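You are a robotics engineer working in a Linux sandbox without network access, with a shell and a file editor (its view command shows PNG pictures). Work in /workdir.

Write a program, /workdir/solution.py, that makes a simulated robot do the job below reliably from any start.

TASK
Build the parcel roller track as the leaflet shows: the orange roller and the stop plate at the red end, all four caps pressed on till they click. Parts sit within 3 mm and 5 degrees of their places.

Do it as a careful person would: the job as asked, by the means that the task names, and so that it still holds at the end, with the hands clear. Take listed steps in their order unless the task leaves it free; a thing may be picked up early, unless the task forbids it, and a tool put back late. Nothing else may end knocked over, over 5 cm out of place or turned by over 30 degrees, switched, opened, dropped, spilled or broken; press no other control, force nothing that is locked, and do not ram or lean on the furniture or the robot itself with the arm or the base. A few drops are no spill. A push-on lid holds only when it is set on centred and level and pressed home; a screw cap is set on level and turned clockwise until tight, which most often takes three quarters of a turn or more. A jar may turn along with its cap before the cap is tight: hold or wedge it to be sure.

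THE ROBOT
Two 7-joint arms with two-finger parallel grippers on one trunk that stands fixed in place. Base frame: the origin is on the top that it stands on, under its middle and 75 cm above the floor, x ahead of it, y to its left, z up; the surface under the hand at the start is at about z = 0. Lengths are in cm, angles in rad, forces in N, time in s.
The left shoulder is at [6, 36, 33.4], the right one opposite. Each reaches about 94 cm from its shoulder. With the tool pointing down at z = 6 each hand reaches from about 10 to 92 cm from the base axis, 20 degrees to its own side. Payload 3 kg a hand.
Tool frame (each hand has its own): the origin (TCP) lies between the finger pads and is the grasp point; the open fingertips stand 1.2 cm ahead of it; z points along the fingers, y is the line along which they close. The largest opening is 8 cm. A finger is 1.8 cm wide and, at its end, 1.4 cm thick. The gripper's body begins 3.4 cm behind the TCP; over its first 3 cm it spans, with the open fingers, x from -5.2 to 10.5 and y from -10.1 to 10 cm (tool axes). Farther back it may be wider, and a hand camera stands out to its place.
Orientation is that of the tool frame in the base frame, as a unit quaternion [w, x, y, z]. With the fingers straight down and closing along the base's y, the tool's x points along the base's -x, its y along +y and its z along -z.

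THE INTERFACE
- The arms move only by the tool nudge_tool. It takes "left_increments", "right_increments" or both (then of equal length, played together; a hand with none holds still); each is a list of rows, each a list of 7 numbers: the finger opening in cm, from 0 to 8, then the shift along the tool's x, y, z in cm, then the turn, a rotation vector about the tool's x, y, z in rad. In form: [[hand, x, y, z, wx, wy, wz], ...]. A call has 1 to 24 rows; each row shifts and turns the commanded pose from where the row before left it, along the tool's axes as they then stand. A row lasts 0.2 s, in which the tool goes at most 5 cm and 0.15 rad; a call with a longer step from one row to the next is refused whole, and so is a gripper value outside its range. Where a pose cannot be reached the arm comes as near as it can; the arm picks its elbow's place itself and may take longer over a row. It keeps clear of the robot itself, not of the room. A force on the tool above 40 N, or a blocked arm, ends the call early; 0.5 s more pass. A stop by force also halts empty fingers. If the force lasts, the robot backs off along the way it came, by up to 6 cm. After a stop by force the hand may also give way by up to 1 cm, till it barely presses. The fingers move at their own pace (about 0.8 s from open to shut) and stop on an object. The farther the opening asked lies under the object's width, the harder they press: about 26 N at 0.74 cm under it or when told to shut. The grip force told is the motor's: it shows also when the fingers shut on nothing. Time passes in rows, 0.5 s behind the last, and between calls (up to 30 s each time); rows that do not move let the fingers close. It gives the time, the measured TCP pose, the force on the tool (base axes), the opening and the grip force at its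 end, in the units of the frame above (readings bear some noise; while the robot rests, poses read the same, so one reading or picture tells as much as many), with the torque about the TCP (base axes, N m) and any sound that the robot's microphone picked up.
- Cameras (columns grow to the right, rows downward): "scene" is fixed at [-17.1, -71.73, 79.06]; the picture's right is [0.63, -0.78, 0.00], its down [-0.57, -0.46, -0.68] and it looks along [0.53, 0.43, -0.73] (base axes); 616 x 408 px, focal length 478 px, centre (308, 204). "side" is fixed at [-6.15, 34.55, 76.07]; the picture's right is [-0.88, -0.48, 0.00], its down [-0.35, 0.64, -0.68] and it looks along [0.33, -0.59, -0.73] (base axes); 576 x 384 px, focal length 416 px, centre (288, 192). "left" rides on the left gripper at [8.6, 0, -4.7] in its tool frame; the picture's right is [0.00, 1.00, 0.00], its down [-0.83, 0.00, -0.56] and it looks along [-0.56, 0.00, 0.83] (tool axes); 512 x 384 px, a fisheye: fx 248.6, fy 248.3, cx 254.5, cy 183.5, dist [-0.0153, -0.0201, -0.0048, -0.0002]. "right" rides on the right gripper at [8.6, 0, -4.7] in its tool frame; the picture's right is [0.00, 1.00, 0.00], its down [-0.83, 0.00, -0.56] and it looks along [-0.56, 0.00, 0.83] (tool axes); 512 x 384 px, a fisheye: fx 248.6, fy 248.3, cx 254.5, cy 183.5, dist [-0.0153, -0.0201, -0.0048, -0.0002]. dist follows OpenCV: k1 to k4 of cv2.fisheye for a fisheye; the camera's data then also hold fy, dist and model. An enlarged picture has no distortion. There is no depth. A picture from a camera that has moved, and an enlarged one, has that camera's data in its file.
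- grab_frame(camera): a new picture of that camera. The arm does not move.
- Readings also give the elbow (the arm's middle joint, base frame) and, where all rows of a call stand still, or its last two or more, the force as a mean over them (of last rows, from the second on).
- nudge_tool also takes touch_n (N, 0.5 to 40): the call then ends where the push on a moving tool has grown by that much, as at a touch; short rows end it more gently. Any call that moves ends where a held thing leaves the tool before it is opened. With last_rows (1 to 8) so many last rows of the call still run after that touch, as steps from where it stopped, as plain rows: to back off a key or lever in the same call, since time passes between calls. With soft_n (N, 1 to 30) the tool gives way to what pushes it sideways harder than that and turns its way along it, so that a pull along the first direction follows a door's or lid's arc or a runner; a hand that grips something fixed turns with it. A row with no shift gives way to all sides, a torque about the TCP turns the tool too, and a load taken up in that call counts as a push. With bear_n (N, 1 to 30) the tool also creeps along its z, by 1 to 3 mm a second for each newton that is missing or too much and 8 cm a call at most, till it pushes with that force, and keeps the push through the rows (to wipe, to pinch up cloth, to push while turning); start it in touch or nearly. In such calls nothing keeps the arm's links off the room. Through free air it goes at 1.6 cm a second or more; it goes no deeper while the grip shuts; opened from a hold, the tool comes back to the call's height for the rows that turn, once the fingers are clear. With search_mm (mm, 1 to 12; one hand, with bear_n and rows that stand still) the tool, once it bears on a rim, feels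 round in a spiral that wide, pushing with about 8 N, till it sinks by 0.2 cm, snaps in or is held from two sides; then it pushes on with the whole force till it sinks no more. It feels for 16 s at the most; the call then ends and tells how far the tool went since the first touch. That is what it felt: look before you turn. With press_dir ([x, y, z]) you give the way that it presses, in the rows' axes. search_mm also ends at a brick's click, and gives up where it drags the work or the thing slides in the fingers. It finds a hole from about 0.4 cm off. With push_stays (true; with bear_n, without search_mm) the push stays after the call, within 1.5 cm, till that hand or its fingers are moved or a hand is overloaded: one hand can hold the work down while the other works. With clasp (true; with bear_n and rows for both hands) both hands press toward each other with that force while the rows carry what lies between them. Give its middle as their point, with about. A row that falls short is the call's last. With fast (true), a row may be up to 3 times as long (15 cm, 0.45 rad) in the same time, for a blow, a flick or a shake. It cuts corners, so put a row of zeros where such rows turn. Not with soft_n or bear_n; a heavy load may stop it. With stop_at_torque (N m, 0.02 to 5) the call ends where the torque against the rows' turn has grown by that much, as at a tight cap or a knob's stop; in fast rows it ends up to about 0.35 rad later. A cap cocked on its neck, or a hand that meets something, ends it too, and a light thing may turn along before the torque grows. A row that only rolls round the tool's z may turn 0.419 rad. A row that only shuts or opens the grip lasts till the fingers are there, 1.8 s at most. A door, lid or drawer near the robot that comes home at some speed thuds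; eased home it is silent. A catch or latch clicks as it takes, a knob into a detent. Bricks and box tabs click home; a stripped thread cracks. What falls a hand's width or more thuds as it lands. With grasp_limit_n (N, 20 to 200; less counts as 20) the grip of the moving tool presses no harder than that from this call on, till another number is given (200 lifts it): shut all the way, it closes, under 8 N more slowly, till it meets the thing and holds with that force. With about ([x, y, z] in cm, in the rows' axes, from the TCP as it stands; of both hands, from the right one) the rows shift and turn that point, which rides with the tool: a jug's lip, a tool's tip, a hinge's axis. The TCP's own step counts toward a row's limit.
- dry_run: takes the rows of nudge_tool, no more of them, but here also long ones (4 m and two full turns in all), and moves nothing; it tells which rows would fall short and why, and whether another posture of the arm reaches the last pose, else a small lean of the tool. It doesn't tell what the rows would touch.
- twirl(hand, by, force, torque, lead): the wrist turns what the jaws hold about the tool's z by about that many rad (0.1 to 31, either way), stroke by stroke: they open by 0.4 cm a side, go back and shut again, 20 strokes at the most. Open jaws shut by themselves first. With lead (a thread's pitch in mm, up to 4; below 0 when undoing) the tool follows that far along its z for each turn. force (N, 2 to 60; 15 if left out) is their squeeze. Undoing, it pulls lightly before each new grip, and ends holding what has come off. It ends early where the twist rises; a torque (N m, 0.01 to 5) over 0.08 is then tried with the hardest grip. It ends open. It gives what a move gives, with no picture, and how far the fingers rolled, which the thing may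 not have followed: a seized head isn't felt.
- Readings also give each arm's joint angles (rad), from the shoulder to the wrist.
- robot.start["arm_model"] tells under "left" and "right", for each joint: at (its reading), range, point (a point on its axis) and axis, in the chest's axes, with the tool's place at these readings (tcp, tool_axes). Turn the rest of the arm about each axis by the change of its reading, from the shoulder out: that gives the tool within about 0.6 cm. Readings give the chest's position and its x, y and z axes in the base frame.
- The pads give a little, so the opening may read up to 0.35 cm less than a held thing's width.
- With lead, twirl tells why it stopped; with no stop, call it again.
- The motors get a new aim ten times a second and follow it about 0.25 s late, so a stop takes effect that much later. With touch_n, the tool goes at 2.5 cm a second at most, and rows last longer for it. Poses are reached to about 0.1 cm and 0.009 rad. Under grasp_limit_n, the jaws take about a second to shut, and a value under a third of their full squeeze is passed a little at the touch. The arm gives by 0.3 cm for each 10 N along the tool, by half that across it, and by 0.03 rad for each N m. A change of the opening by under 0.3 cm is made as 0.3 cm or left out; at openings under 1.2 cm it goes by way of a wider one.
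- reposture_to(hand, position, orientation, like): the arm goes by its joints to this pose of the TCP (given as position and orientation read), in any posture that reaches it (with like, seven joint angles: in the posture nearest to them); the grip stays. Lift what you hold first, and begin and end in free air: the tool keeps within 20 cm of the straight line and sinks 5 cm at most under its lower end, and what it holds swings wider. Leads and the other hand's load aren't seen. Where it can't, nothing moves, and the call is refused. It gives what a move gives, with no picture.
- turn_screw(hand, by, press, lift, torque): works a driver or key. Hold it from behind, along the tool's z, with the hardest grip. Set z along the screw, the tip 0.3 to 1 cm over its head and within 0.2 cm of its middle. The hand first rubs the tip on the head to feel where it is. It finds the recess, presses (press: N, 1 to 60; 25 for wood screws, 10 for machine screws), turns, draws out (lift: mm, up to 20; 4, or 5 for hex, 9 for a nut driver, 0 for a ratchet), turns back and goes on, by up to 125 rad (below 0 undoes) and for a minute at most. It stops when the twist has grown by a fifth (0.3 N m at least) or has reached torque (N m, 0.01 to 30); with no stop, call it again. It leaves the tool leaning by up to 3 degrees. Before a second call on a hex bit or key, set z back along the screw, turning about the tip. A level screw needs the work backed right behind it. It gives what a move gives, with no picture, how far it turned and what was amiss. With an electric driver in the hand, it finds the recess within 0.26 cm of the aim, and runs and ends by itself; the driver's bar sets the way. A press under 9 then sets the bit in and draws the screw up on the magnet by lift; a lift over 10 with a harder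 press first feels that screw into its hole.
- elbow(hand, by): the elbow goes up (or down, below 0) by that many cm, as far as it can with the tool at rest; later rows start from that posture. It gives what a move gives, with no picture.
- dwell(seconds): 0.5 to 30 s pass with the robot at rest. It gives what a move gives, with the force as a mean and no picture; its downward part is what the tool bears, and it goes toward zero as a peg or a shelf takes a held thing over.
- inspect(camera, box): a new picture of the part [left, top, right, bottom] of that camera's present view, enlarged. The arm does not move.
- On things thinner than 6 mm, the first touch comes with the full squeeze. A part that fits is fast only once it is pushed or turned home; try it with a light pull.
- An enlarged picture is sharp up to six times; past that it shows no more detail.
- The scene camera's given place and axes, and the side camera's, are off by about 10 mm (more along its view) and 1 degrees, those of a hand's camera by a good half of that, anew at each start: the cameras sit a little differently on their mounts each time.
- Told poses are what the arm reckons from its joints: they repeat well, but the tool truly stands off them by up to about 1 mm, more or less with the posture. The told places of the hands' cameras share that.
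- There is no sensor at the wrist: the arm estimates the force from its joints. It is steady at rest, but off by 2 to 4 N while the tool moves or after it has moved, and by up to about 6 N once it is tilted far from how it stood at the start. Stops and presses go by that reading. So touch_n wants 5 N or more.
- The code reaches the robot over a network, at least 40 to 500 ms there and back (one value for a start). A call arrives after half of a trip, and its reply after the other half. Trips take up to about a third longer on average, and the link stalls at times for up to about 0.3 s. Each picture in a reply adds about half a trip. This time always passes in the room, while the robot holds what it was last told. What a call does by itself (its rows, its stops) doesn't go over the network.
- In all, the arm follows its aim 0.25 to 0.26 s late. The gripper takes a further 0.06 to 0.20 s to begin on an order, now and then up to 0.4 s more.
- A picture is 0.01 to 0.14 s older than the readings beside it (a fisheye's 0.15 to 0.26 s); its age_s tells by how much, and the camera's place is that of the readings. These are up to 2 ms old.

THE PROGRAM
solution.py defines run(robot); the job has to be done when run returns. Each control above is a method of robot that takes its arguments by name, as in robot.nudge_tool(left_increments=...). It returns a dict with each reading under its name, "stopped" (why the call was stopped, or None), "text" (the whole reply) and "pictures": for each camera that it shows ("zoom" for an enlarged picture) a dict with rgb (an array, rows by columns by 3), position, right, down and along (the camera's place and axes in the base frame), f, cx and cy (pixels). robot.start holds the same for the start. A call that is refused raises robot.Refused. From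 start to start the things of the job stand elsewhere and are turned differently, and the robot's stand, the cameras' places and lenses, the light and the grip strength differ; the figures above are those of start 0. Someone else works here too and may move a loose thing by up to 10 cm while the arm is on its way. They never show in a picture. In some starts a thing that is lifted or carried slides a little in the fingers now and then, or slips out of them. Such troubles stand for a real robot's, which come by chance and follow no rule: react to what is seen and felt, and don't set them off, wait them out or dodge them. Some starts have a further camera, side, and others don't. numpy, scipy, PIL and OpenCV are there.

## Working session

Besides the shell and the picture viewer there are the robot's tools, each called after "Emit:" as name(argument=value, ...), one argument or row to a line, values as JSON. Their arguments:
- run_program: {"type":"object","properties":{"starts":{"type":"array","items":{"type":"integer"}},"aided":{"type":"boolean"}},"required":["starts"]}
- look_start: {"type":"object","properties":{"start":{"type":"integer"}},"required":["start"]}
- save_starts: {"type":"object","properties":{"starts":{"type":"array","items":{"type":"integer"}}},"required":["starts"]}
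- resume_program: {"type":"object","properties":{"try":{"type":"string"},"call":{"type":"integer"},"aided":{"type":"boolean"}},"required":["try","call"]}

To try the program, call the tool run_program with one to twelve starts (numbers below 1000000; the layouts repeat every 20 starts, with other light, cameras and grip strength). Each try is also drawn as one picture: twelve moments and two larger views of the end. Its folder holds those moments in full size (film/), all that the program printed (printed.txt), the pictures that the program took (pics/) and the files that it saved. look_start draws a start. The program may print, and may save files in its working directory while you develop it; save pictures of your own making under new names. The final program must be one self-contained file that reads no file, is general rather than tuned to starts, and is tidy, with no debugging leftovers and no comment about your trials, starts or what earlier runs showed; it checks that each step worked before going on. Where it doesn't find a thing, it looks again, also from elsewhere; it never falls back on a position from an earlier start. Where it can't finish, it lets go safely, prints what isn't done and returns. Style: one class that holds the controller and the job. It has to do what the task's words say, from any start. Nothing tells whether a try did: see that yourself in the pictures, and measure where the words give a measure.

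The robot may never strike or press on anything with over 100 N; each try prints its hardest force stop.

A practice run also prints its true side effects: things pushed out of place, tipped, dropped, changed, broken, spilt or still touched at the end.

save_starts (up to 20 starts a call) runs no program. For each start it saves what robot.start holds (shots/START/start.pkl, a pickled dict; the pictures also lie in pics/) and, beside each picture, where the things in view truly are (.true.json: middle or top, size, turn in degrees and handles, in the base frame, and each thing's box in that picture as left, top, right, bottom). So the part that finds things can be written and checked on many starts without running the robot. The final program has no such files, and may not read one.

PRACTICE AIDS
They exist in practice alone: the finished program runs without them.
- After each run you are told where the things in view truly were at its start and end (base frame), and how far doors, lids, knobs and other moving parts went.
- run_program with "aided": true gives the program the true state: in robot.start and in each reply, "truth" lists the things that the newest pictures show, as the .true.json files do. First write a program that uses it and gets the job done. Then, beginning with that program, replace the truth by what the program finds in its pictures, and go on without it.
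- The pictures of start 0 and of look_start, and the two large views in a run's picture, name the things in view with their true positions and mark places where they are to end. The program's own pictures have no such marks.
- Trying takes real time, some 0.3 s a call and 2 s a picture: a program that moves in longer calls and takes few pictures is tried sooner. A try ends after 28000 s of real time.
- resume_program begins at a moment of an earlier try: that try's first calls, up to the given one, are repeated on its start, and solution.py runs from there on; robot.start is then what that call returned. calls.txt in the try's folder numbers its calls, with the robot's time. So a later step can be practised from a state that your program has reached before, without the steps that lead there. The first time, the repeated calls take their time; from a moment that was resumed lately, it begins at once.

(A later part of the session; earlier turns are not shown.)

View /workdir/v/a.png

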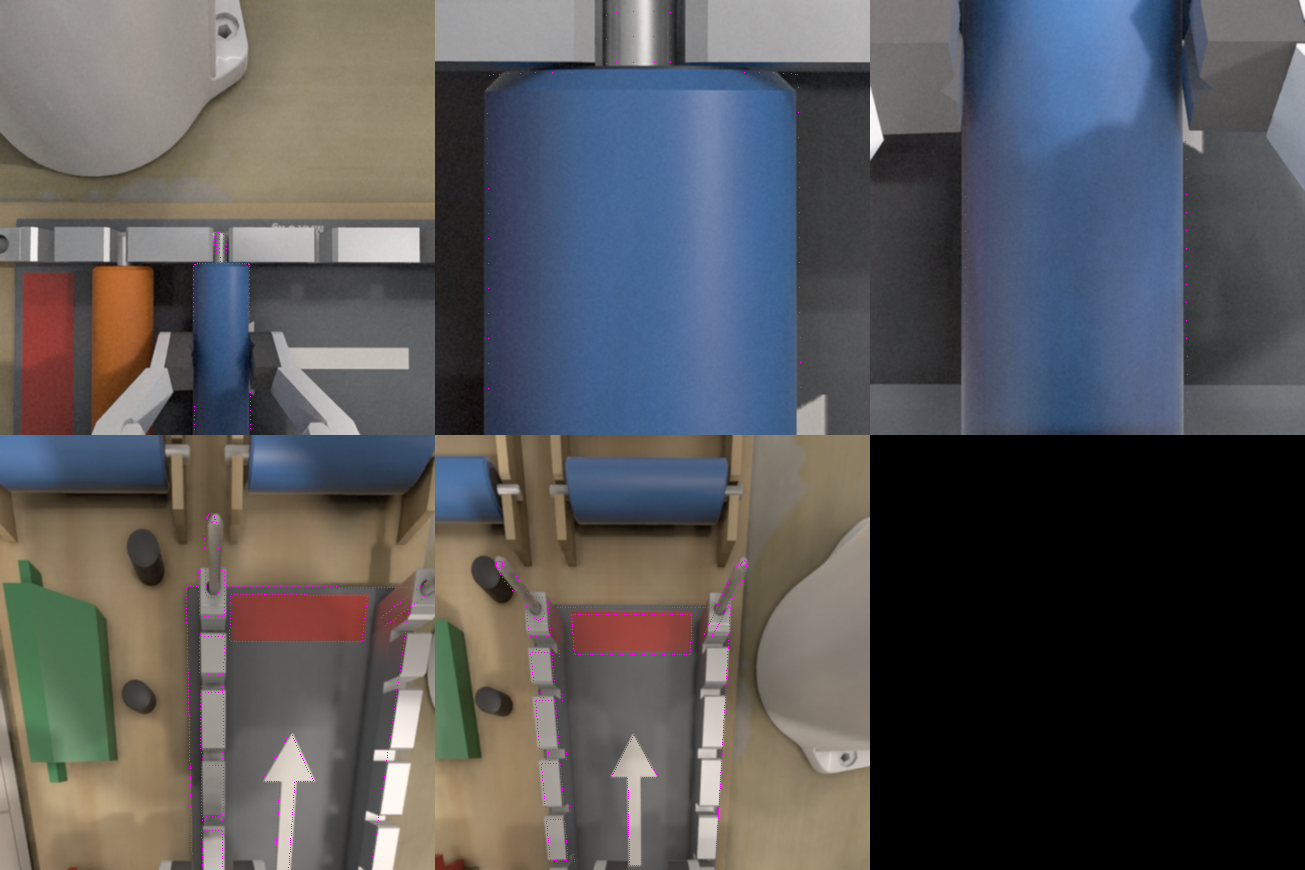

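```bash
cd /workdir && wc -l src/*.py && cat src/a_geo.py src/b_vis.py
```

```text
  303 src/a_geo.py
  226 src/b_vis.py
  148 src/c_find.py
  634 src/d_job.py
   78 src/z_dev.py
 1389 total
"""Builds the parcel roller track with the right arm and its hand camera.

Every part has a small model made of convex pieces. A part is found by its colour and then
located by fitting the model's edges to the pictures. The same models serve to choose grips
and paths that keep the hand clear. Lengths are in cm and poses are 4 x 4 matrices.
"""
from functools import lru_cache
from itertools import combinations, product
from types import SimpleNamespace as Record

import cv2
import numpy as np
from scipy.optimize import least_squares
from scipy.spatial import ConvexHull
from scipy.spatial.transform import Rotation


# ---------------------------------------------------------------------------------- poses

def motion(step):
    """The pose for a shift and a rotation vector, given as six numbers."""
    pose = np.eye(4)
    pose[:3, 3] = step[:3]
    pose[:3, :3] = Rotation.from_rotvec(step[3:6]).as_matrix()
    return pose


def step_of(pose):
    return np.r_[pose[:3, 3], Rotation.from_matrix(pose[:3, :3]).as_rotvec()]


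def shift(x=0.0, y=0.0, z=0.0):
    pose = np.eye(4)
    pose[:3, 3] = x, y, z
    return pose


def turn(axis, degrees):
    return motion(np.r_[0, 0, 0, np.eye(3)["xyz".index(axis)] * np.radians(degrees)])


def inverse(pose):
    return np.linalg.inv(pose)


def apply(pose, points):
    return np.asarray(points, float) @ pose[:3, :3].T + pose[:3, 3]


def place_of(pose):
    return pose[:3, 3].copy()


def heading(pose):
    """The direction of a pose's x axis seen from above, in degrees."""
    return np.degrees(np.arctan2(pose[1, 0], pose[0, 0]))


def gap(first, second):
    """The distance and the angle (rad) between two poses."""
    step = step_of(inverse(first) @ second)
    return np.linalg.norm(step[:3]), np.linalg.norm(step[3:])


def blend(first, second, share):
    """The pose that lies a share of the straight way from one pose to another."""
    return first @ motion(step_of(inverse(first) @ second) * share)


def raised(pose, height):
    return shift(z=height) @ pose


def hand_pose(point, yaw=0.0, pitch=0.0, roll=0.0):
    """A tool pose; with no angles the fingers point down and close along y."""
    return shift(*point) @ turn("z", yaw) @ turn("y", pitch) @ turn("x", roll) @ turn("y", 180)


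def hand_angles(pose):
    """Yaw, pitch and roll of a tool pose; the yaw runs through the range of the wrist."""
    angles = Rotation.from_matrix((pose @ turn("y", 180))[:3, :3]).as_euler("ZYX", degrees=True)
    return np.r_[(angles[0] + 135) % 360 - 135, angles[1:]]


# --------------------------------------------------------------------------------- shapes

def piece(corners, colour=None):
    """A convex piece: its corners and the planes of its faces."""
    corners = np.array(corners, float)
    planes = ConvexHull(corners).equations
    _, distinct = np.unique(np.round(planes, 4) + 0.0, axis=0, return_index=True)
    return Record(corners=corners, planes=planes[distinct], colour=colour)


def box(xs, ys, zs, colour=None):
    return piece(list(product(xs, ys, zs)), colour)


def circle(radius, sides=24):
    angles = 2 * np.pi * (np.arange(sides) + 0.5) / sides
    radius = radius * (1 + np.pi ** 2 / (3 * sides ** 2))
    return np.c_[radius * np.cos(angles), radius * np.sin(angles)]


def post(x, y, rings, colour=None, sides=24):
    """An upright round piece through rings of (height, radius)."""
    return piece([(x + a, y + b, z) for z, r in rings for a, b in circle(r, sides)], colour)


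def rod(xs, radius, colour=None, sides=24):
    return piece([(x, a, b) for x in xs for a, b in circle(radius, sides)], colour)


def depth_in(solid, points):
    """How far points lie outside a piece; below zero inside."""
    return (points @ solid.planes[:, :3].T + solid.planes[:, 3]).max(axis=1)


def along(start, end, spacing):
    count = int(np.ceil(np.linalg.norm(end - start) / spacing))
    points = start + ((np.arange(count) + 0.5) / count)[:, None] * (end - start)
    return points, (end - start) / np.linalg.norm(end - start)


def make_shape(pieces, marks=(), spacing=0.2):
    """Samples the outer edges of the pieces and of the marks (outline, normal, colour)."""
    rows = []
    for solid in pieces:
        on_face = np.abs(solid.planes[:, :3] @ solid.corners.T + solid.planes[:, 3:]) < 1e-4
        for a, b in combinations(range(len(on_face)), 2):
            ends = solid.corners[on_face[a] & on_face[b]]
            if len(ends) != 2:
                continue
            points, tangent = along(ends[0], ends[1], spacing)
            one, two = solid.planes[a, :3], solid.planes[b, :3]
            for other in pieces:
                for lift in (0.02 * one - 0.01 * two, 0.02 * two - 0.01 * one):
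                    if other is not solid:
                        points = points[depth_in(other, points + lift) > 0]
            rows += [(p, tangent, one, two, one + two, one @ two < 0.87, solid.colour or "")
                     for p in points]
    for outline, normal, colour in marks:
        outline = np.array(outline, float)
        for start, end in zip(outline, np.roll(outline, -1, axis=0)):
            points, tangent = along(start, end, spacing)
            outward = np.cross(tangent, normal)
            rows += [(p, tangent, normal, normal, outward, True, colour) for p in points]
    names = "points", "tangents", "one", "two", "outward", "sharp", "colours"
    corners = np.vstack([solid.corners for solid in pieces])
    low, high = corners.min(axis=0), corners.max(axis=0)
    shape = Record(pieces=pieces, bounds=box(*zip(low, high)), middle=(low + high) / 2,
                   radius=np.linalg.norm(high - low) / 2,
                   **{name: np.array(column) for name, column in zip(names, zip(*rows))})
    sparse = np.unique(np.round(shape.points / 0.4), axis=0, return_index=True)[1]
    shape.probes = np.vstack([corners, shape.points[sparse]])
    return shape


RAIL_GAP = 5.85         # from the middle of the bed to each row of pins
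PIN_REACH = 13.4        # from the middle of a rail to each hole
PIN_TOP = 6.2           # above the bed
BED_THICKNESS = 0.8
SLOTS = (-11.6, -8.6, -4.3, 0.0, 4.3, 8.6, 11.6)
UP = np.array([0.0, 0.0, 1.0])


def holes(z):
    """The two holes of a rail or bar, as marks on its face at that height."""
    side = np.sign(z)
    return [([(x + a, side * b, z) for a, b in circle(0.395, 16)], side * UP, "")
            for x in (-PIN_REACH, PIN_REACH)]


def bed_shape():
    """The origin is the middle of the top, and x points to the red end."""
    pieces = [box((-15.5, 15.5), (-7.56, 7.56), (-BED_THICKNESS, 0), "grey")]
    for x, y in product((-PIN_REACH, PIN_REACH), (-RAIL_GAP, RAIL_GAP)):
        pieces.append(post(x, y, [(0, 0.3), (PIN_TOP - 0.4, 0.3), (PIN_TOP, 0.15)], sides=16))
    arrow = [(6.09, 0), (2.39, 2.05), (2.39, 0.585), (-6, 0.585), (-6, -0.585), (2.39, -0.585),
             (2.39, -2.05)]
    patch = [(12.22, -4.61), (15.03, -4.61), (15.03, 4.61), (12.22, 4.61)]
    return make_shape(pieces, [([(x, y, 0) for x, y in arrow], UP, "grey"),
                               ([(x, y, 0) for x, y in patch], UP, "red")])


def rail_shape():
    pieces = [box((-14.3, 14.3), (-0.7, 0.7), (-1.4, 0.2), "metal")]
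    walls = [-14.3] + [slot + side for slot in SLOTS for side in (-0.38, 0.38)] + [14.3]
    for a, b in zip(walls[::2], walls[1::2]):
        top = (a + 0.11 * (a > -14), b - 0.11 * (b < 14))
        outline = [(a, 0.2), (b, 0.2), (top[0], 1.4), (top[1], 1.4)]
        outline += [(x, 1.12) for x in (a, b) if abs(x) < 14]
        pieces.append(piece([(x, y, z) for x, z in outline for y in (-0.7, 0.7)], "metal"))
    return make_shape(pieces, holes(1.4) + holes(-1.4))


def bar_shape():
    return make_shape([box((-14.3, 14.3), (-0.7, 0.7), (-1.1, 1.1), "yellow")],
                      holes(1.1) + holes(-1.1))


def roller_shape(colour):
    return make_shape([rod((-5, 5), 1.25, colour), rod((-6.4, 6.4), 0.3, sides=12)])


def plate_shape():
    return make_shape([box((-5, 5), (-0.3, 0.3), (-3.1, 3.1), "red"),
                       box((-6.4, 6.4), (-0.3, 0.3), (-1.4, -0.44), "red")])


def ramp_shape():
    """The low side is at -y."""
    outline = [(-2.1, -1.55), (2.1, -1.55), (2.1, 1.55), (0.6, 1.55), (-2.1, -0.15)]
    return make_shape([piece([(x, y, z) for x in (-5, 5) for y, z in outline], "green"),
                       box((-6.4, 6.4), (0.8, 1.4), (0.17, 1.11), "green")])


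def cap_shape():
    return make_shape([post(0, 0, [(-0.85, 1.0), (0.63, 1.0), (0.85, 0.35)], "black")])


def leaflet_shape():
    """A card that leans back toward +y from its foot along the x axis."""
    outline = [(0, 0), (0.5, 0), (14.6, 26.5), (15.1, 26.5)]
    return make_shape([piece([(x, y, z) for x in (-21, 21) for y, z in outline], "grey")],
                      spacing=0.5)


@lru_cache(maxsize=None)
def finger_shape(opening):
    """Both fingers, in the tool frame."""
    pieces, inner = [], opening / 2
    root = (0.1, -0.6), (1.5, -0.6), (2.6, -2.4), (2.6, -3.4), (0.1, -3.4)
    for side in (-1, 1):
        pieces.append(box((-0.9, 0.9), (side * inner, side * (inner + 1.4)), (-0.6, 1.2)))
        pieces.append(piece([(x, side * (inner + y), z) for x in (-1.05, 1.05) for y, z in root]))
    return make_shape(pieces, spacing=0.4)


PALM = make_shape([piece([(x * w, y, z) for x in (-1, 1) for y in (-10.1, 10.1)
                          for w, z in ((1.9, -3.4), (2.4, -7), (3.2, -10))]),
                   box((-5.2, -2), (-1.4, 1.4), (-10, -4.7))], spacing=0.8)
WRIST = make_shape([box((2, 10.5), (-1.8, 1.8), (-9, -3.4)),
                    post(0, 0, [(-10, 4.5), (-13, 6), (-17, 5), (-28, 5)], sides=12)], spacing=1.5)


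def thing(shape, pose, **more):
    return Record(shape=shape, pose=pose, **more)


def crosses(solid, starts, rays, grow):
    outside = starts @ solid.planes[:, :3].T + solid.planes[:, 3] - grow
    rate = rays @ solid.planes[:, :3].T + 1e-9
    share = -outside / rate
    return np.where(rate < 0, share, 0).max(axis=1) < np.where(rate > 0, share, 1).min(axis=1)


def hidden(eye, points, things, grow):
    """Which points lie behind the things, each grown by a margin."""
    result = np.zeros(len(points), bool)
    for item in things:
        back = inverse(item.pose)
        starts = apply(back, points)
        rays = apply(back, eye) - starts
        near = np.flatnonzero(crosses(item.shape.bounds, starts, rays, grow))
        for solid in item.shape.pieces if len(near) else ():
            result[near] |= crosses(solid, starts[near], rays[near], grow)
    return result


def gripper(hand, opening):
    return [thing(finger_shape(round(opening, 1)), hand), thing(PALM, hand)]


def whole_hand(hand, opening):
    return gripper(hand, opening) + [thing(WRIST, hand)]


def clearance(first, second, enough):
    """The distance between two things, or `enough` if it is more than that."""
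    apart = np.linalg.norm(apply(first.pose, first.shape.middle) - apply(second.pose, second.shape.middle))
    least = enough
    if apart < first.shape.radius + second.shape.radius + enough:
        for a, b in ((first, second), (second, first)):
            points = apply(inverse(b.pose) @ a.pose, a.shape.probes)
            points = points[depth_in(b.shape.bounds, points) < least]
            if len(points):
                least = min(least, *(depth_in(solid, points).min() for solid in b.shape.pieces))
    return least


BLOCKED = 100.0


def crowding(movers, obstacles, wanted=1.0, least=0.08):
    """A cost for coming near things; BLOCKED or more if they would touch."""
    cost = 0.0
    for mover, obstacle in product(movers, obstacles):
        room = clearance(mover, obstacle, wanted)
        if room < least:
            return BLOCKED
        cost += 2 * (1 - room / wanted) ** 2
    return cost


# ------------------------------------------------------------------------------- pictures

# Colour classes in log chromaticity: direction (degrees), its tolerance, least strength.
HUES = {"red": (-10, 18, 0.55), "orange": (-49, 15, 0.65), "yellow": (-79, 14, 0.68),
        "green": (-149, 22, 0.33), "blue": (135, 25, 0.3)}


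def chroma(rgb):
    logs = np.log(rgb + 4)
    return np.stack([logs[..., 0] - logs[..., 1], logs[..., 2] - logs[..., 1]], axis=-1)


def white_of(rgb):
    """The colour of white things (gripper, paper) in a picture."""
    pixels = rgb.reshape(-1, 3)
    pixels = pixels[pixels.max(axis=1) < 250]
    least = pixels.min(axis=1)
    return np.median(pixels[least > np.percentile(least, 93)], axis=0)


def ramp_up(value, middle, width):
    return np.clip(0.5 + (value - middle) / width, 0, 1)


def likeness(rgb, colour, white):
    """How well pixels match a colour class, from 0 to 1."""
    tint = chroma(rgb) - chroma(white)
    strength = np.linalg.norm(tint, axis=-1)
    if colour in HUES:
        direction, tolerance, least = HUES[colour]
        angle = np.degrees(np.arctan2(tint[..., 1], tint[..., 0]))
        off = np.abs((angle - direction + 180) % 360 - 180)
        return ramp_up(strength, least, 0.2) * ramp_up(-off, -tolerance, 10)
    plain = ramp_up(tint[..., 1], -0.14, 0.12) * ramp_up(-strength, -0.33, 0.12)
    if colour == "black":
        light = rgb.mean(axis=-1) / white.mean()
        return ramp_up(tint[..., 1], -0.2, 0.12) * ramp_up(-strength, -0.33, 0.12) \
            * ramp_up(-light, -0.36, 0.14)
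    return plain


def make_view(picture, hand, opening, mount, white=None):
    """A picture with its camera pose, corrected for how the camera sits on its mount."""
    told = np.eye(4)
    told[:3] = np.array([picture[key] for key in ("right", "down", "along", "position")]).T
    told[:3, :3] = Rotation.from_matrix(told[:3, :3]).as_matrix()
    rgb = cv2.GaussianBlur(np.asarray(picture["rgb"], np.float32), (0, 0), 0.8)
    return Record(rgb=rgb, told=told, pose=told @ mount, hand=hand,
                  gripper=gripper(hand, opening),
                  focal=np.array([picture["f"], picture.get("fy", picture["f"])]),
                  centre=np.array([picture["cx"], picture["cy"]]),
                  bend=picture["dist"] if picture.get("model") == "fisheye" else None,
                  white=white_of(rgb) if white is None else white)


def project(view, points, pose=None):
    local = apply(inverse(view.pose if pose is None else pose), points)
    if view.bend is None:
        flat = local[:, :2] / np.maximum(local[:, 2:], 1e-3)
    else:
        radius = np.linalg.norm(local[:, :2], axis=1) + 1e-9
        angle = np.arctan2(radius, local[:, 2])
        bent = angle * np.polyval([*view.bend[::-1], 1], np.minimum(angle, 1.3) ** 2)
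        flat = local[:, :2] * (bent / radius)[:, None]
    return view.centre + view.focal * flat


def in_picture(view, pixels, border=4):
    height, width = view.rgb.shape[:2]
    inside = ((pixels >= border) & (pixels < np.array([width, height]) - border)).all(axis=1)
    if view.bend is not None:
        inside &= np.linalg.norm(pixels - view.centre, axis=1) < 0.98 * view.focal[0]
    return inside


def colours_at(view, pixels):
    """Samples the picture at a two-dimensional array of pixel places."""
    return cv2.remap(view.rgb, pixels.astype(np.float32), None, cv2.INTER_LINEAR,
                     borderMode=cv2.BORDER_REPLICATE)


def visible_edges(view, body, others, limit=450):
    """Edge samples of the body that the view shows: outlines, creases and marks."""
    eye = place_of(view.pose)
    found = []
    for item in body:
        shape, axes = item.shape, item.pose[:3, :3].T
        sight = apply(inverse(item.pose), eye) - shape.points
        sight /= np.linalg.norm(sight, axis=1, keepdims=True)
        one, two = (shape.one * sight).sum(axis=1), (shape.two * sight).sum(axis=1)
        outline = (one > 0) != (two > 0)
        keep = outline | (shape.sharp & (one > 0.1) & (two > 0.1))
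        outward = shape.outward
        if "metal" in shape.colours:    # its sides mirror what is around, so only tops count
            first, second = shape.one @ axes[:, 2] > 0.7, shape.two @ axes[:, 2] > 0.7
            keep = outline = (first & (one > 0.1)) | (second & (two > 0.1))
            outward = np.where((first != second)[:, None],
                               np.where(first[:, None], shape.two, shape.one), outward)
        found.append((apply(item.pose, shape.points[keep]), shape.tangents[keep] @ axes,
                      outward[keep] @ axes, shape.colours[keep], outline[keep]))
    points, tangents, outward, colours, outline = map(np.concatenate, zip(*found))
    pixels = project(view, points)
    keep = np.flatnonzero(in_picture(view, pixels))
    keep = keep[~hidden(eye, points[keep], body, -0.02)]
    keep = keep[~hidden(eye, points[keep], [*view.gripper, *others], 0.08)]
    if len(keep) > limit:
        keep = keep[np.linspace(0, len(keep) - 1, limit).astype(int)]
    points, pixels = points[keep], pixels[keep]
    slopes = np.stack([project(view, points + 0.01 * axis) - pixels for axis in np.eye(3)], 2) / 0.01
    run = np.einsum("nij,nj->ni", slopes, tangents[keep])
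    normals = np.c_[-run[:, 1], run[:, 0]] / (np.linalg.norm(run, axis=1, keepdims=True) + 1e-9)
    pull = np.einsum("ni,nij->nj", normals, slopes)
    side = np.where((pull * outward[keep]).sum(axis=1) < 0, -1, 1)[:, None]
    return Record(points=points, pixels=pixels, normals=normals * side, pull=pull * side,
                  colours=colours[keep], outline=outline[keep])


def edge_candidates(view, edges, reach, count=4):
    """The likeliest edges along each sample's normal: their offsets (px) and weights."""
    steps = np.arange(-np.ceil(reach) - 3, np.ceil(reach) + 3.1, 0.5)
    line = edges.pixels[:, None] + steps[:, None] * edges.normals[:, None]
    aside = 1.2 * edges.normals[:, None, ::-1] * [-1, 1]
    profile = sum(colours_at(view, line + k * aside) for k in (-1, 0, 1)) / 3
    contrast = np.linalg.norm(profile[:, 4:] - profile[:, :-4], axis=2)
    before, here, after = contrast[:, 3:-5], contrast[:, 4:-4], contrast[:, 5:-3]
    weights = here ** 2 / (here ** 2 + (5 + 0.06 * profile[:, 6:-6].mean(axis=2)) ** 2)
    weights *= (here > before) & (here >= after) & (weights > 0.15)
    for colour in set(edges.colours) - {""}:
        rows = edges.colours == colour
        weights[rows] *= 0.15 + 0.85 * likeness(profile[rows, 1:-11], colour, view.white)
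    offsets = steps[6:-6] + 0.25 * (before - after) / np.minimum(before - 2 * here + after, -1e-6)
    best = np.argsort(-weights, axis=1)[:, :count]
    weights = np.take_along_axis(weights, best, 1)
    return np.take_along_axis(offsets, best, 1) * (weights > 0), weights


def consensus(rates, offsets, weights, prior, starts, blurs):
    """Climbs from each start to the step that most edges agree on; returns the best one."""
    def agreement(steps, blur):
        misses = offsets - (steps @ rates.T)[:, :, None]
        return weights * np.exp(-0.5 * (misses / blur) ** 2)

    def merit(steps, blur):
        votes = np.log(agreement(steps, blur).max(axis=2) + 0.15).sum(axis=1)
        return votes - ((steps - prior) ** 2).sum(axis=1)

    steps = starts[np.argsort(-merit(starts, blurs[0]))[:24]]
    for blur in blurs:
        agree = agreement(steps, blur)
        total = (agree.sum(axis=2) + 0.15) * max(1.0, blur) ** 2
        normal = (rates.T * (agree.sum(axis=2) / total)[:, None]) @ rates + np.eye(len(prior))
        right = ((agree * offsets).sum(axis=2) / total) @ rates + prior
        steps = np.linalg.solve(normal, right[:, :, None])[:, :, 0]
    best = np.argmax(merit(steps, blurs[-1]))
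    return steps[best], agreement(steps[best:best + 1], blurs[-1])[0]


def fit(views, body, others, spread, frame=None):
    """Moves a rigid group of things so that its edges meet those in the views.

    `spread` tells how uncertain the pose is, as shifts and turns in the axes of `frame`
    (by default the base axes at the first thing). The result holds the correcting motion,
    the first thing's new pose, the share of edges that were found and the matches.
    """
    frame = shift(*place_of(body[0].pose)) if frame is None else frame
    scale = np.r_[spread, 0.25]                 # the last one: outlines seem grown by blur (px)
    random = np.random.default_rng(0)
    state, result = np.zeros(7), Record(move=np.eye(4), pose=body[0].pose, support=0.0, seen=0)
    for wide in (1.0, 0.3, 0.0):
        moved = [thing(item.shape, result.move @ item.pose) for item in body]
        pivot = apply(result.move, place_of(frame))
        found = []
        for view in views:
            edges = visible_edges(view, moved, others)
            if len(edges.points) < 8:
                continue
            rates = np.c_[edges.pull @ frame[:3, :3],
                          np.cross(edges.points - pivot, edges.pull) @ frame[:3, :3],
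                          edges.outline] * scale
            reach = min(2.2 * wide * np.percentile(np.linalg.norm(rates, axis=1), 90), 40) + 3
            offsets, weights = edge_candidates(view, edges, reach)
            offsets -= (edges.outline * state[6] * scale[6])[:, None]
            found.append(Record(view=view, edges=edges, rates=rates, offsets=offsets,
                                weights=weights, reach=reach))
        if not found:
            return result
        rates, offsets, weights = (np.vstack([getattr(f, key) for f in found])
                                   for key in ("rates", "offsets", "weights"))
        starts = wide * random.normal(size=(int(400 * wide) + 1, 7))
        starts[0] = 0
        first = max(1.2, np.mean([f.reach for f in found]) / 6)
        blurs = np.r_[np.geomspace(first, 1.0, 8), 0.8, 0.8]
        step, agree = consensus(rates, offsets, weights, -state, starts, blurs)
        state += step
        matched = apply(inverse(result.pose), np.vstack([f.edges.points for f in found]))
        result.move = frame @ motion(state[:6] * scale[:6]) @ inverse(frame)
        result.pose = result.move @ body[0].pose
    outline = np.concatenate([f.edges.outline for f in found])
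    offset = np.take_along_axis(offsets, agree.argmax(axis=1)[:, None], 1) + \
        (outline * state[6] * scale[6])[:, None]
    normals = np.vstack([f.edges.normals for f in found])
    good = agree.max(axis=1) > 0.15
    pixels = np.vstack([f.edges.pixels for f in found]) + offset * normals
    result.matches = Record(points=matched[good], pixels=pixels[good], normals=normals[good])
    result.support, result.seen = good[outline].mean() if outline.any() else 0.0, len(good)
    return result


def calibrate(views, matches, bed_pose):
    """Finds how the camera sits on its mount, and where the bed lies, from several views."""
    wobble = np.array([0.04, 0.04, 0.04, 0.001, 0.001, 0.001])   # of the told poses
    spread = np.r_[0.6, 0.6, 0.6, 0.02, 0.02, 0.02, 2, 2, 0.1, 0.005, 0.005, 0.1]

    def misses(state):
        mount, bed = motion(state[:6] * spread[:6]), bed_pose @ motion(state[6:12] * spread[6:])
        rows = []
        for view, match, error in zip(views, matches, state[12:].reshape(-1, 6)):
            pixels = project(view, apply(bed, match.points), view.told @ mount @ motion(error * wobble))
            miss = ((pixels - match.pixels) * match.normals).sum(axis=1)
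            rows.append(miss / (1 + miss ** 2) ** 0.25)
        return np.concatenate([*rows, state])

    state = least_squares(misses, np.zeros(12 + 6 * len(views)), method="lm").x
    return motion(state[:6] * spread[:6]), bed_pose @ motion(state[6:12] * spread[6:])
```

```bash
cd /workdir && cat src/c_find.py
```

```text
# ----------------------------------------------------------------------------------- parts

SAME = [np.eye(4)]
END_FOR_END = [np.eye(4), turn("z", 180)]
ROLLED = [flip @ turn("x", angle) for angle in (0, -20, 20) for flip in END_FOR_END]
SPUN = [turn("z", angle) for angle in range(0, 360, 10)]
PAD_MIDDLE = 0.3        # ahead of the TCP
FINGER_TIP = 1.2


def side_grips(width, offsets, heights, pitches, leans=(0,)):
    """Grips across a part's y axis, as tool poses in its frame; first choices cost least.

    A thin part may be taken with the hand leaning, and then lines up with the pads.
    """
    grips = []
    for x, z, pitch, lean in product(offsets, heights, pitches, leans):
        angled = hand_pose((0, 0, 0), 0, pitch) @ shift(z=-PAD_MIDDLE)
        cost = 0.06 * x ** 2 + 2 * abs(z - heights[0]) + 0.04 * abs(pitch - pitches[0]) + 0.15 * abs(lean)
        grips.append(Record(cost=cost, width=width, hold=shift(x, 0, z) @ angled,
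                            take=shift(x, 0, z) @ turn("x", lean) @ angled))
    return grips


def ramp_grips():
    """One finger tip takes the low face, the other pad the high one."""
    def pose(x, yaw, lean):
        tip = 1.15 * np.cos(np.radians(lean)) - 2.1 * np.sin(np.radians(lean))
        return shift(x, 0, 0.4) @ turn("x", lean) @ hand_pose((0, 0, 0), yaw) @ shift(z=tip - FINGER_TIP)

    return [Record(cost=0.1 * x ** 2 + 0.15 * lean, hold=pose(x, yaw, 0), take=pose(x, yaw, lean),
                   width=4.2 * np.cos(np.radians(lean)) + 2.3 * np.sin(np.radians(lean)))
            for x, yaw, lean in product(np.arange(-3.5, 3.6, 0.7), (0, 180), range(0, 25, 3))]


def kind(name, shape, colour, block, twins=SAME, grips=(), entry=0.0, drop=0.0, round_about=""):
    """`block` is the length, width and height that the part shows, and `twins` are the turns
    that leave it unchanged. It meets the track at the height `entry` over its seat, and is
    guided well enough to be let go at the height `drop`."""
    return Record(name=name, shape=shape, colour=colour, block=block, twins=twins, grips=grips,
                  entry=entry, drop=drop, turns_that_show=[axis != round_about for axis in "xyz"])


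LONG_OFFSETS = (0, 1.5, -1.5, 2.3, -2.3, 3.2, -3.2, 4.5, -4.5)
ROLLER_GRIPS = side_grips(2.5, (0, 1, -1, 2, -2), (0.1, 0.35, 0.6), (32, 35, 28, 22, 12))
BED = kind("bed", bed_shape(), "grey", (31, 15.1, BED_THICKNESS))
LEAFLET = kind("leaflet", leaflet_shape(), "grey", (42, 5, 0.2))
RAIL = kind("rail", rail_shape(), "metal", (28.6, 1.4, 2.8), END_FOR_END,
            side_grips(1.4, LONG_OFFSETS, (0.6, 0.85), (33, 36, 29, 24)), PIN_TOP)
BAR = kind("guide bar", bar_shape(), "yellow", (28.6, 1.4, 2.2), END_FOR_END,
           side_grips(1.4, LONG_OFFSETS[:-2], (0.4, 0.6), (33, 36, 29, 24)), PIN_TOP - 2.8)
BLUE_ROLLER = kind("blue roller", roller_shape("blue"), "blue", (10, 2.2, 2.5), ROLLED,
                   ROLLER_GRIPS, 2.15, round_about="x")
ORANGE_ROLLER = kind("orange roller", roller_shape("orange"), "orange", (10, 2.2, 2.5), ROLLED,
                     ROLLER_GRIPS, 2.15, round_about="x")
PLATE = kind("stop plate", plate_shape(), "red", (10, 0.7, 6.2), END_FOR_END,
             side_grips(0.6, (0, 1, 2, 3), (2.3, 2.6), (28, 33, 22), (0, 4, -4, 8, -8)), 2.8)
RAMP = kind("ramp", ramp_shape(), "green", (10, 4.2, 3.1), SAME, ramp_grips(), 2.8, 2.4)
CAP = kind("cap", cap_shape(), "black", (1.8, 1.8, 1.7), SPUN,
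           side_grips(2.0, (0,), (0.6,), (30, 22, 37, 44, 49)), 1.2, 0.45, "z")
ON_PINS = RAIL, BAR, CAP


def steps_of_leaflet(near):
    """Each part and its seat in the bed's frame, in the order of the leaflet.

    `near` is the sign of the side that lies toward the robot.
    """
    rows = near * RAIL_GAP, -near * RAIL_GAP
    across = turn("z", -90)
    steps = [(RAIL, shift(0, y, 1.4)) for y in rows]
    steps += [(ORANGE_ROLLER, shift(SLOTS[5], 0, 1.9) @ across)]
    steps += [(BLUE_ROLLER, shift(x, 0, 1.9) @ across) for x in SLOTS[4:0:-1]]
    steps += [(RAMP, shift(SLOTS[0] - 1.1, 0, 1.55) @ across), (PLATE, shift(SLOTS[6], 0, 3.1) @ across)]
    steps += [(BAR, shift(0, y, 3.9)) for y in rows]
    steps += [(CAP, shift(x, y, 5.85)) for y in rows for x in (PIN_REACH, -PIN_REACH)]
    return [Record(kind=part, seat=seat, part=None) for part, seat in steps]


def misfit(part_kind, pose, goal):
    """How far the ends of a part are from where they should be, in the goal's axes."""
    ends = np.outer((-1, 1), (part_kind.shape.bounds.corners[:, 0].max(), 0, 0))
    if part_kind is CAP:
        ends = np.array([(0, 0, -0.85), (0, 0, 0.85)])
    return np.abs(apply(inverse(goal) @ pose, ends) - ends).max(axis=0)


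# ------------------------------------------------------------------------------ searching

SEARCH_AREA = (8.0, 60.0, -80.0, 36.0)      # x from, to, y from, to
CELL = 0.25


def evidence(views, colour, levels, blockers):
    """A map from above of where a block between two levels could have the given colour."""
    x0, x1, y0, y1 = SEARCH_AREA
    xs, ys = np.meshgrid(np.arange(x0, x1, CELL), np.arange(y0, y1, CELL))
    total, weight = np.full(xs.shape, 0.003), np.full(xs.shape, 0.01)
    for view in views:
        match, known = np.ones(xs.shape), np.ones(xs.shape)
        for z in levels:
            points = np.stack([xs, ys, np.full(xs.shape, z)], axis=2)
            pixels = project(view, points.reshape(-1, 3))
            known *= in_picture(view, pixels).reshape(xs.shape)
            rgb = colours_at(view, pixels.reshape(*xs.shape, 2))
            match = np.minimum(match, likeness(rgb, colour, view.white))
        coarse = points[1::3, 1::3]
        covered = hidden(place_of(view.pose), coarse.reshape(-1, 3), [*view.gripper, *blockers], 0.2)
        covered = np.float32(covered.reshape(coarse.shape[:2]))
        known *= cv2.resize(covered, xs.shape[::-1]) < 0.1
        known *= (25 / np.linalg.norm(points - place_of(view.pose), axis=2)) ** 3
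        total += known * match
        weight += known
    return np.float32(total / weight), xs, ys


def block_places(views, colour, size, floor, blockers, count):
    """The likeliest poses of a coloured block that lies on a level."""
    length, width, height = size
    levels = floor + height * np.array([1.0] if colour == "metal" else [0.8, 0.2])
    shown, xs, ys = evidence(views, colour, levels, blockers)
    half = np.ceil((np.hypot(length, width) / 2 + 1.5) / CELL)
    across, down = np.meshgrid(*[np.arange(-half, half + 1) * CELL] * 2)
    best, angles = np.full(shown.shape, -1.0), np.zeros(shown.shape)
    for angle in np.arange(0, np.pi, 1.0 / length):
        a = np.abs(across * np.cos(angle) + down * np.sin(angle)) - length / 2
        b = np.abs(down * np.cos(angle) - across * np.sin(angle)) - width / 2
        inside = ramp_up(-np.maximum(a, b), 0, CELL)
        ring = np.abs(np.maximum(a, b) - 0.8) < 0.5
        score = cv2.filter2D(shown, -1, inside / inside.sum() - 0.8 * ring / ring.sum())
        angles[score > best] = angle
        best = np.maximum(best, score)
    places = []
    while len(places) < count and best.max() > 0.25:
        at = np.unravel_index(np.argmax(best), best.shape)
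        pose = shift(xs[at], ys[at], floor + height / 2) @ turn("z", np.degrees(angles[at]))
        places.append(pose)
        local = apply(inverse(pose), np.stack([xs, ys, 0 * xs], axis=2))
        best[(np.abs(local[..., 0]) < 0.7 * length + 0.3) & (np.abs(local[..., 1]) < width / 2 + 0.9)] = -1
    return places


def best_views(views, point, count):
    """The views that show a point from nearest."""
    showing = [view for view in views if in_picture(view, project(view, [point]), 15)[0]]
    return sorted(showing, key=lambda view: np.linalg.norm(place_of(view.pose) - point))[:count]
```

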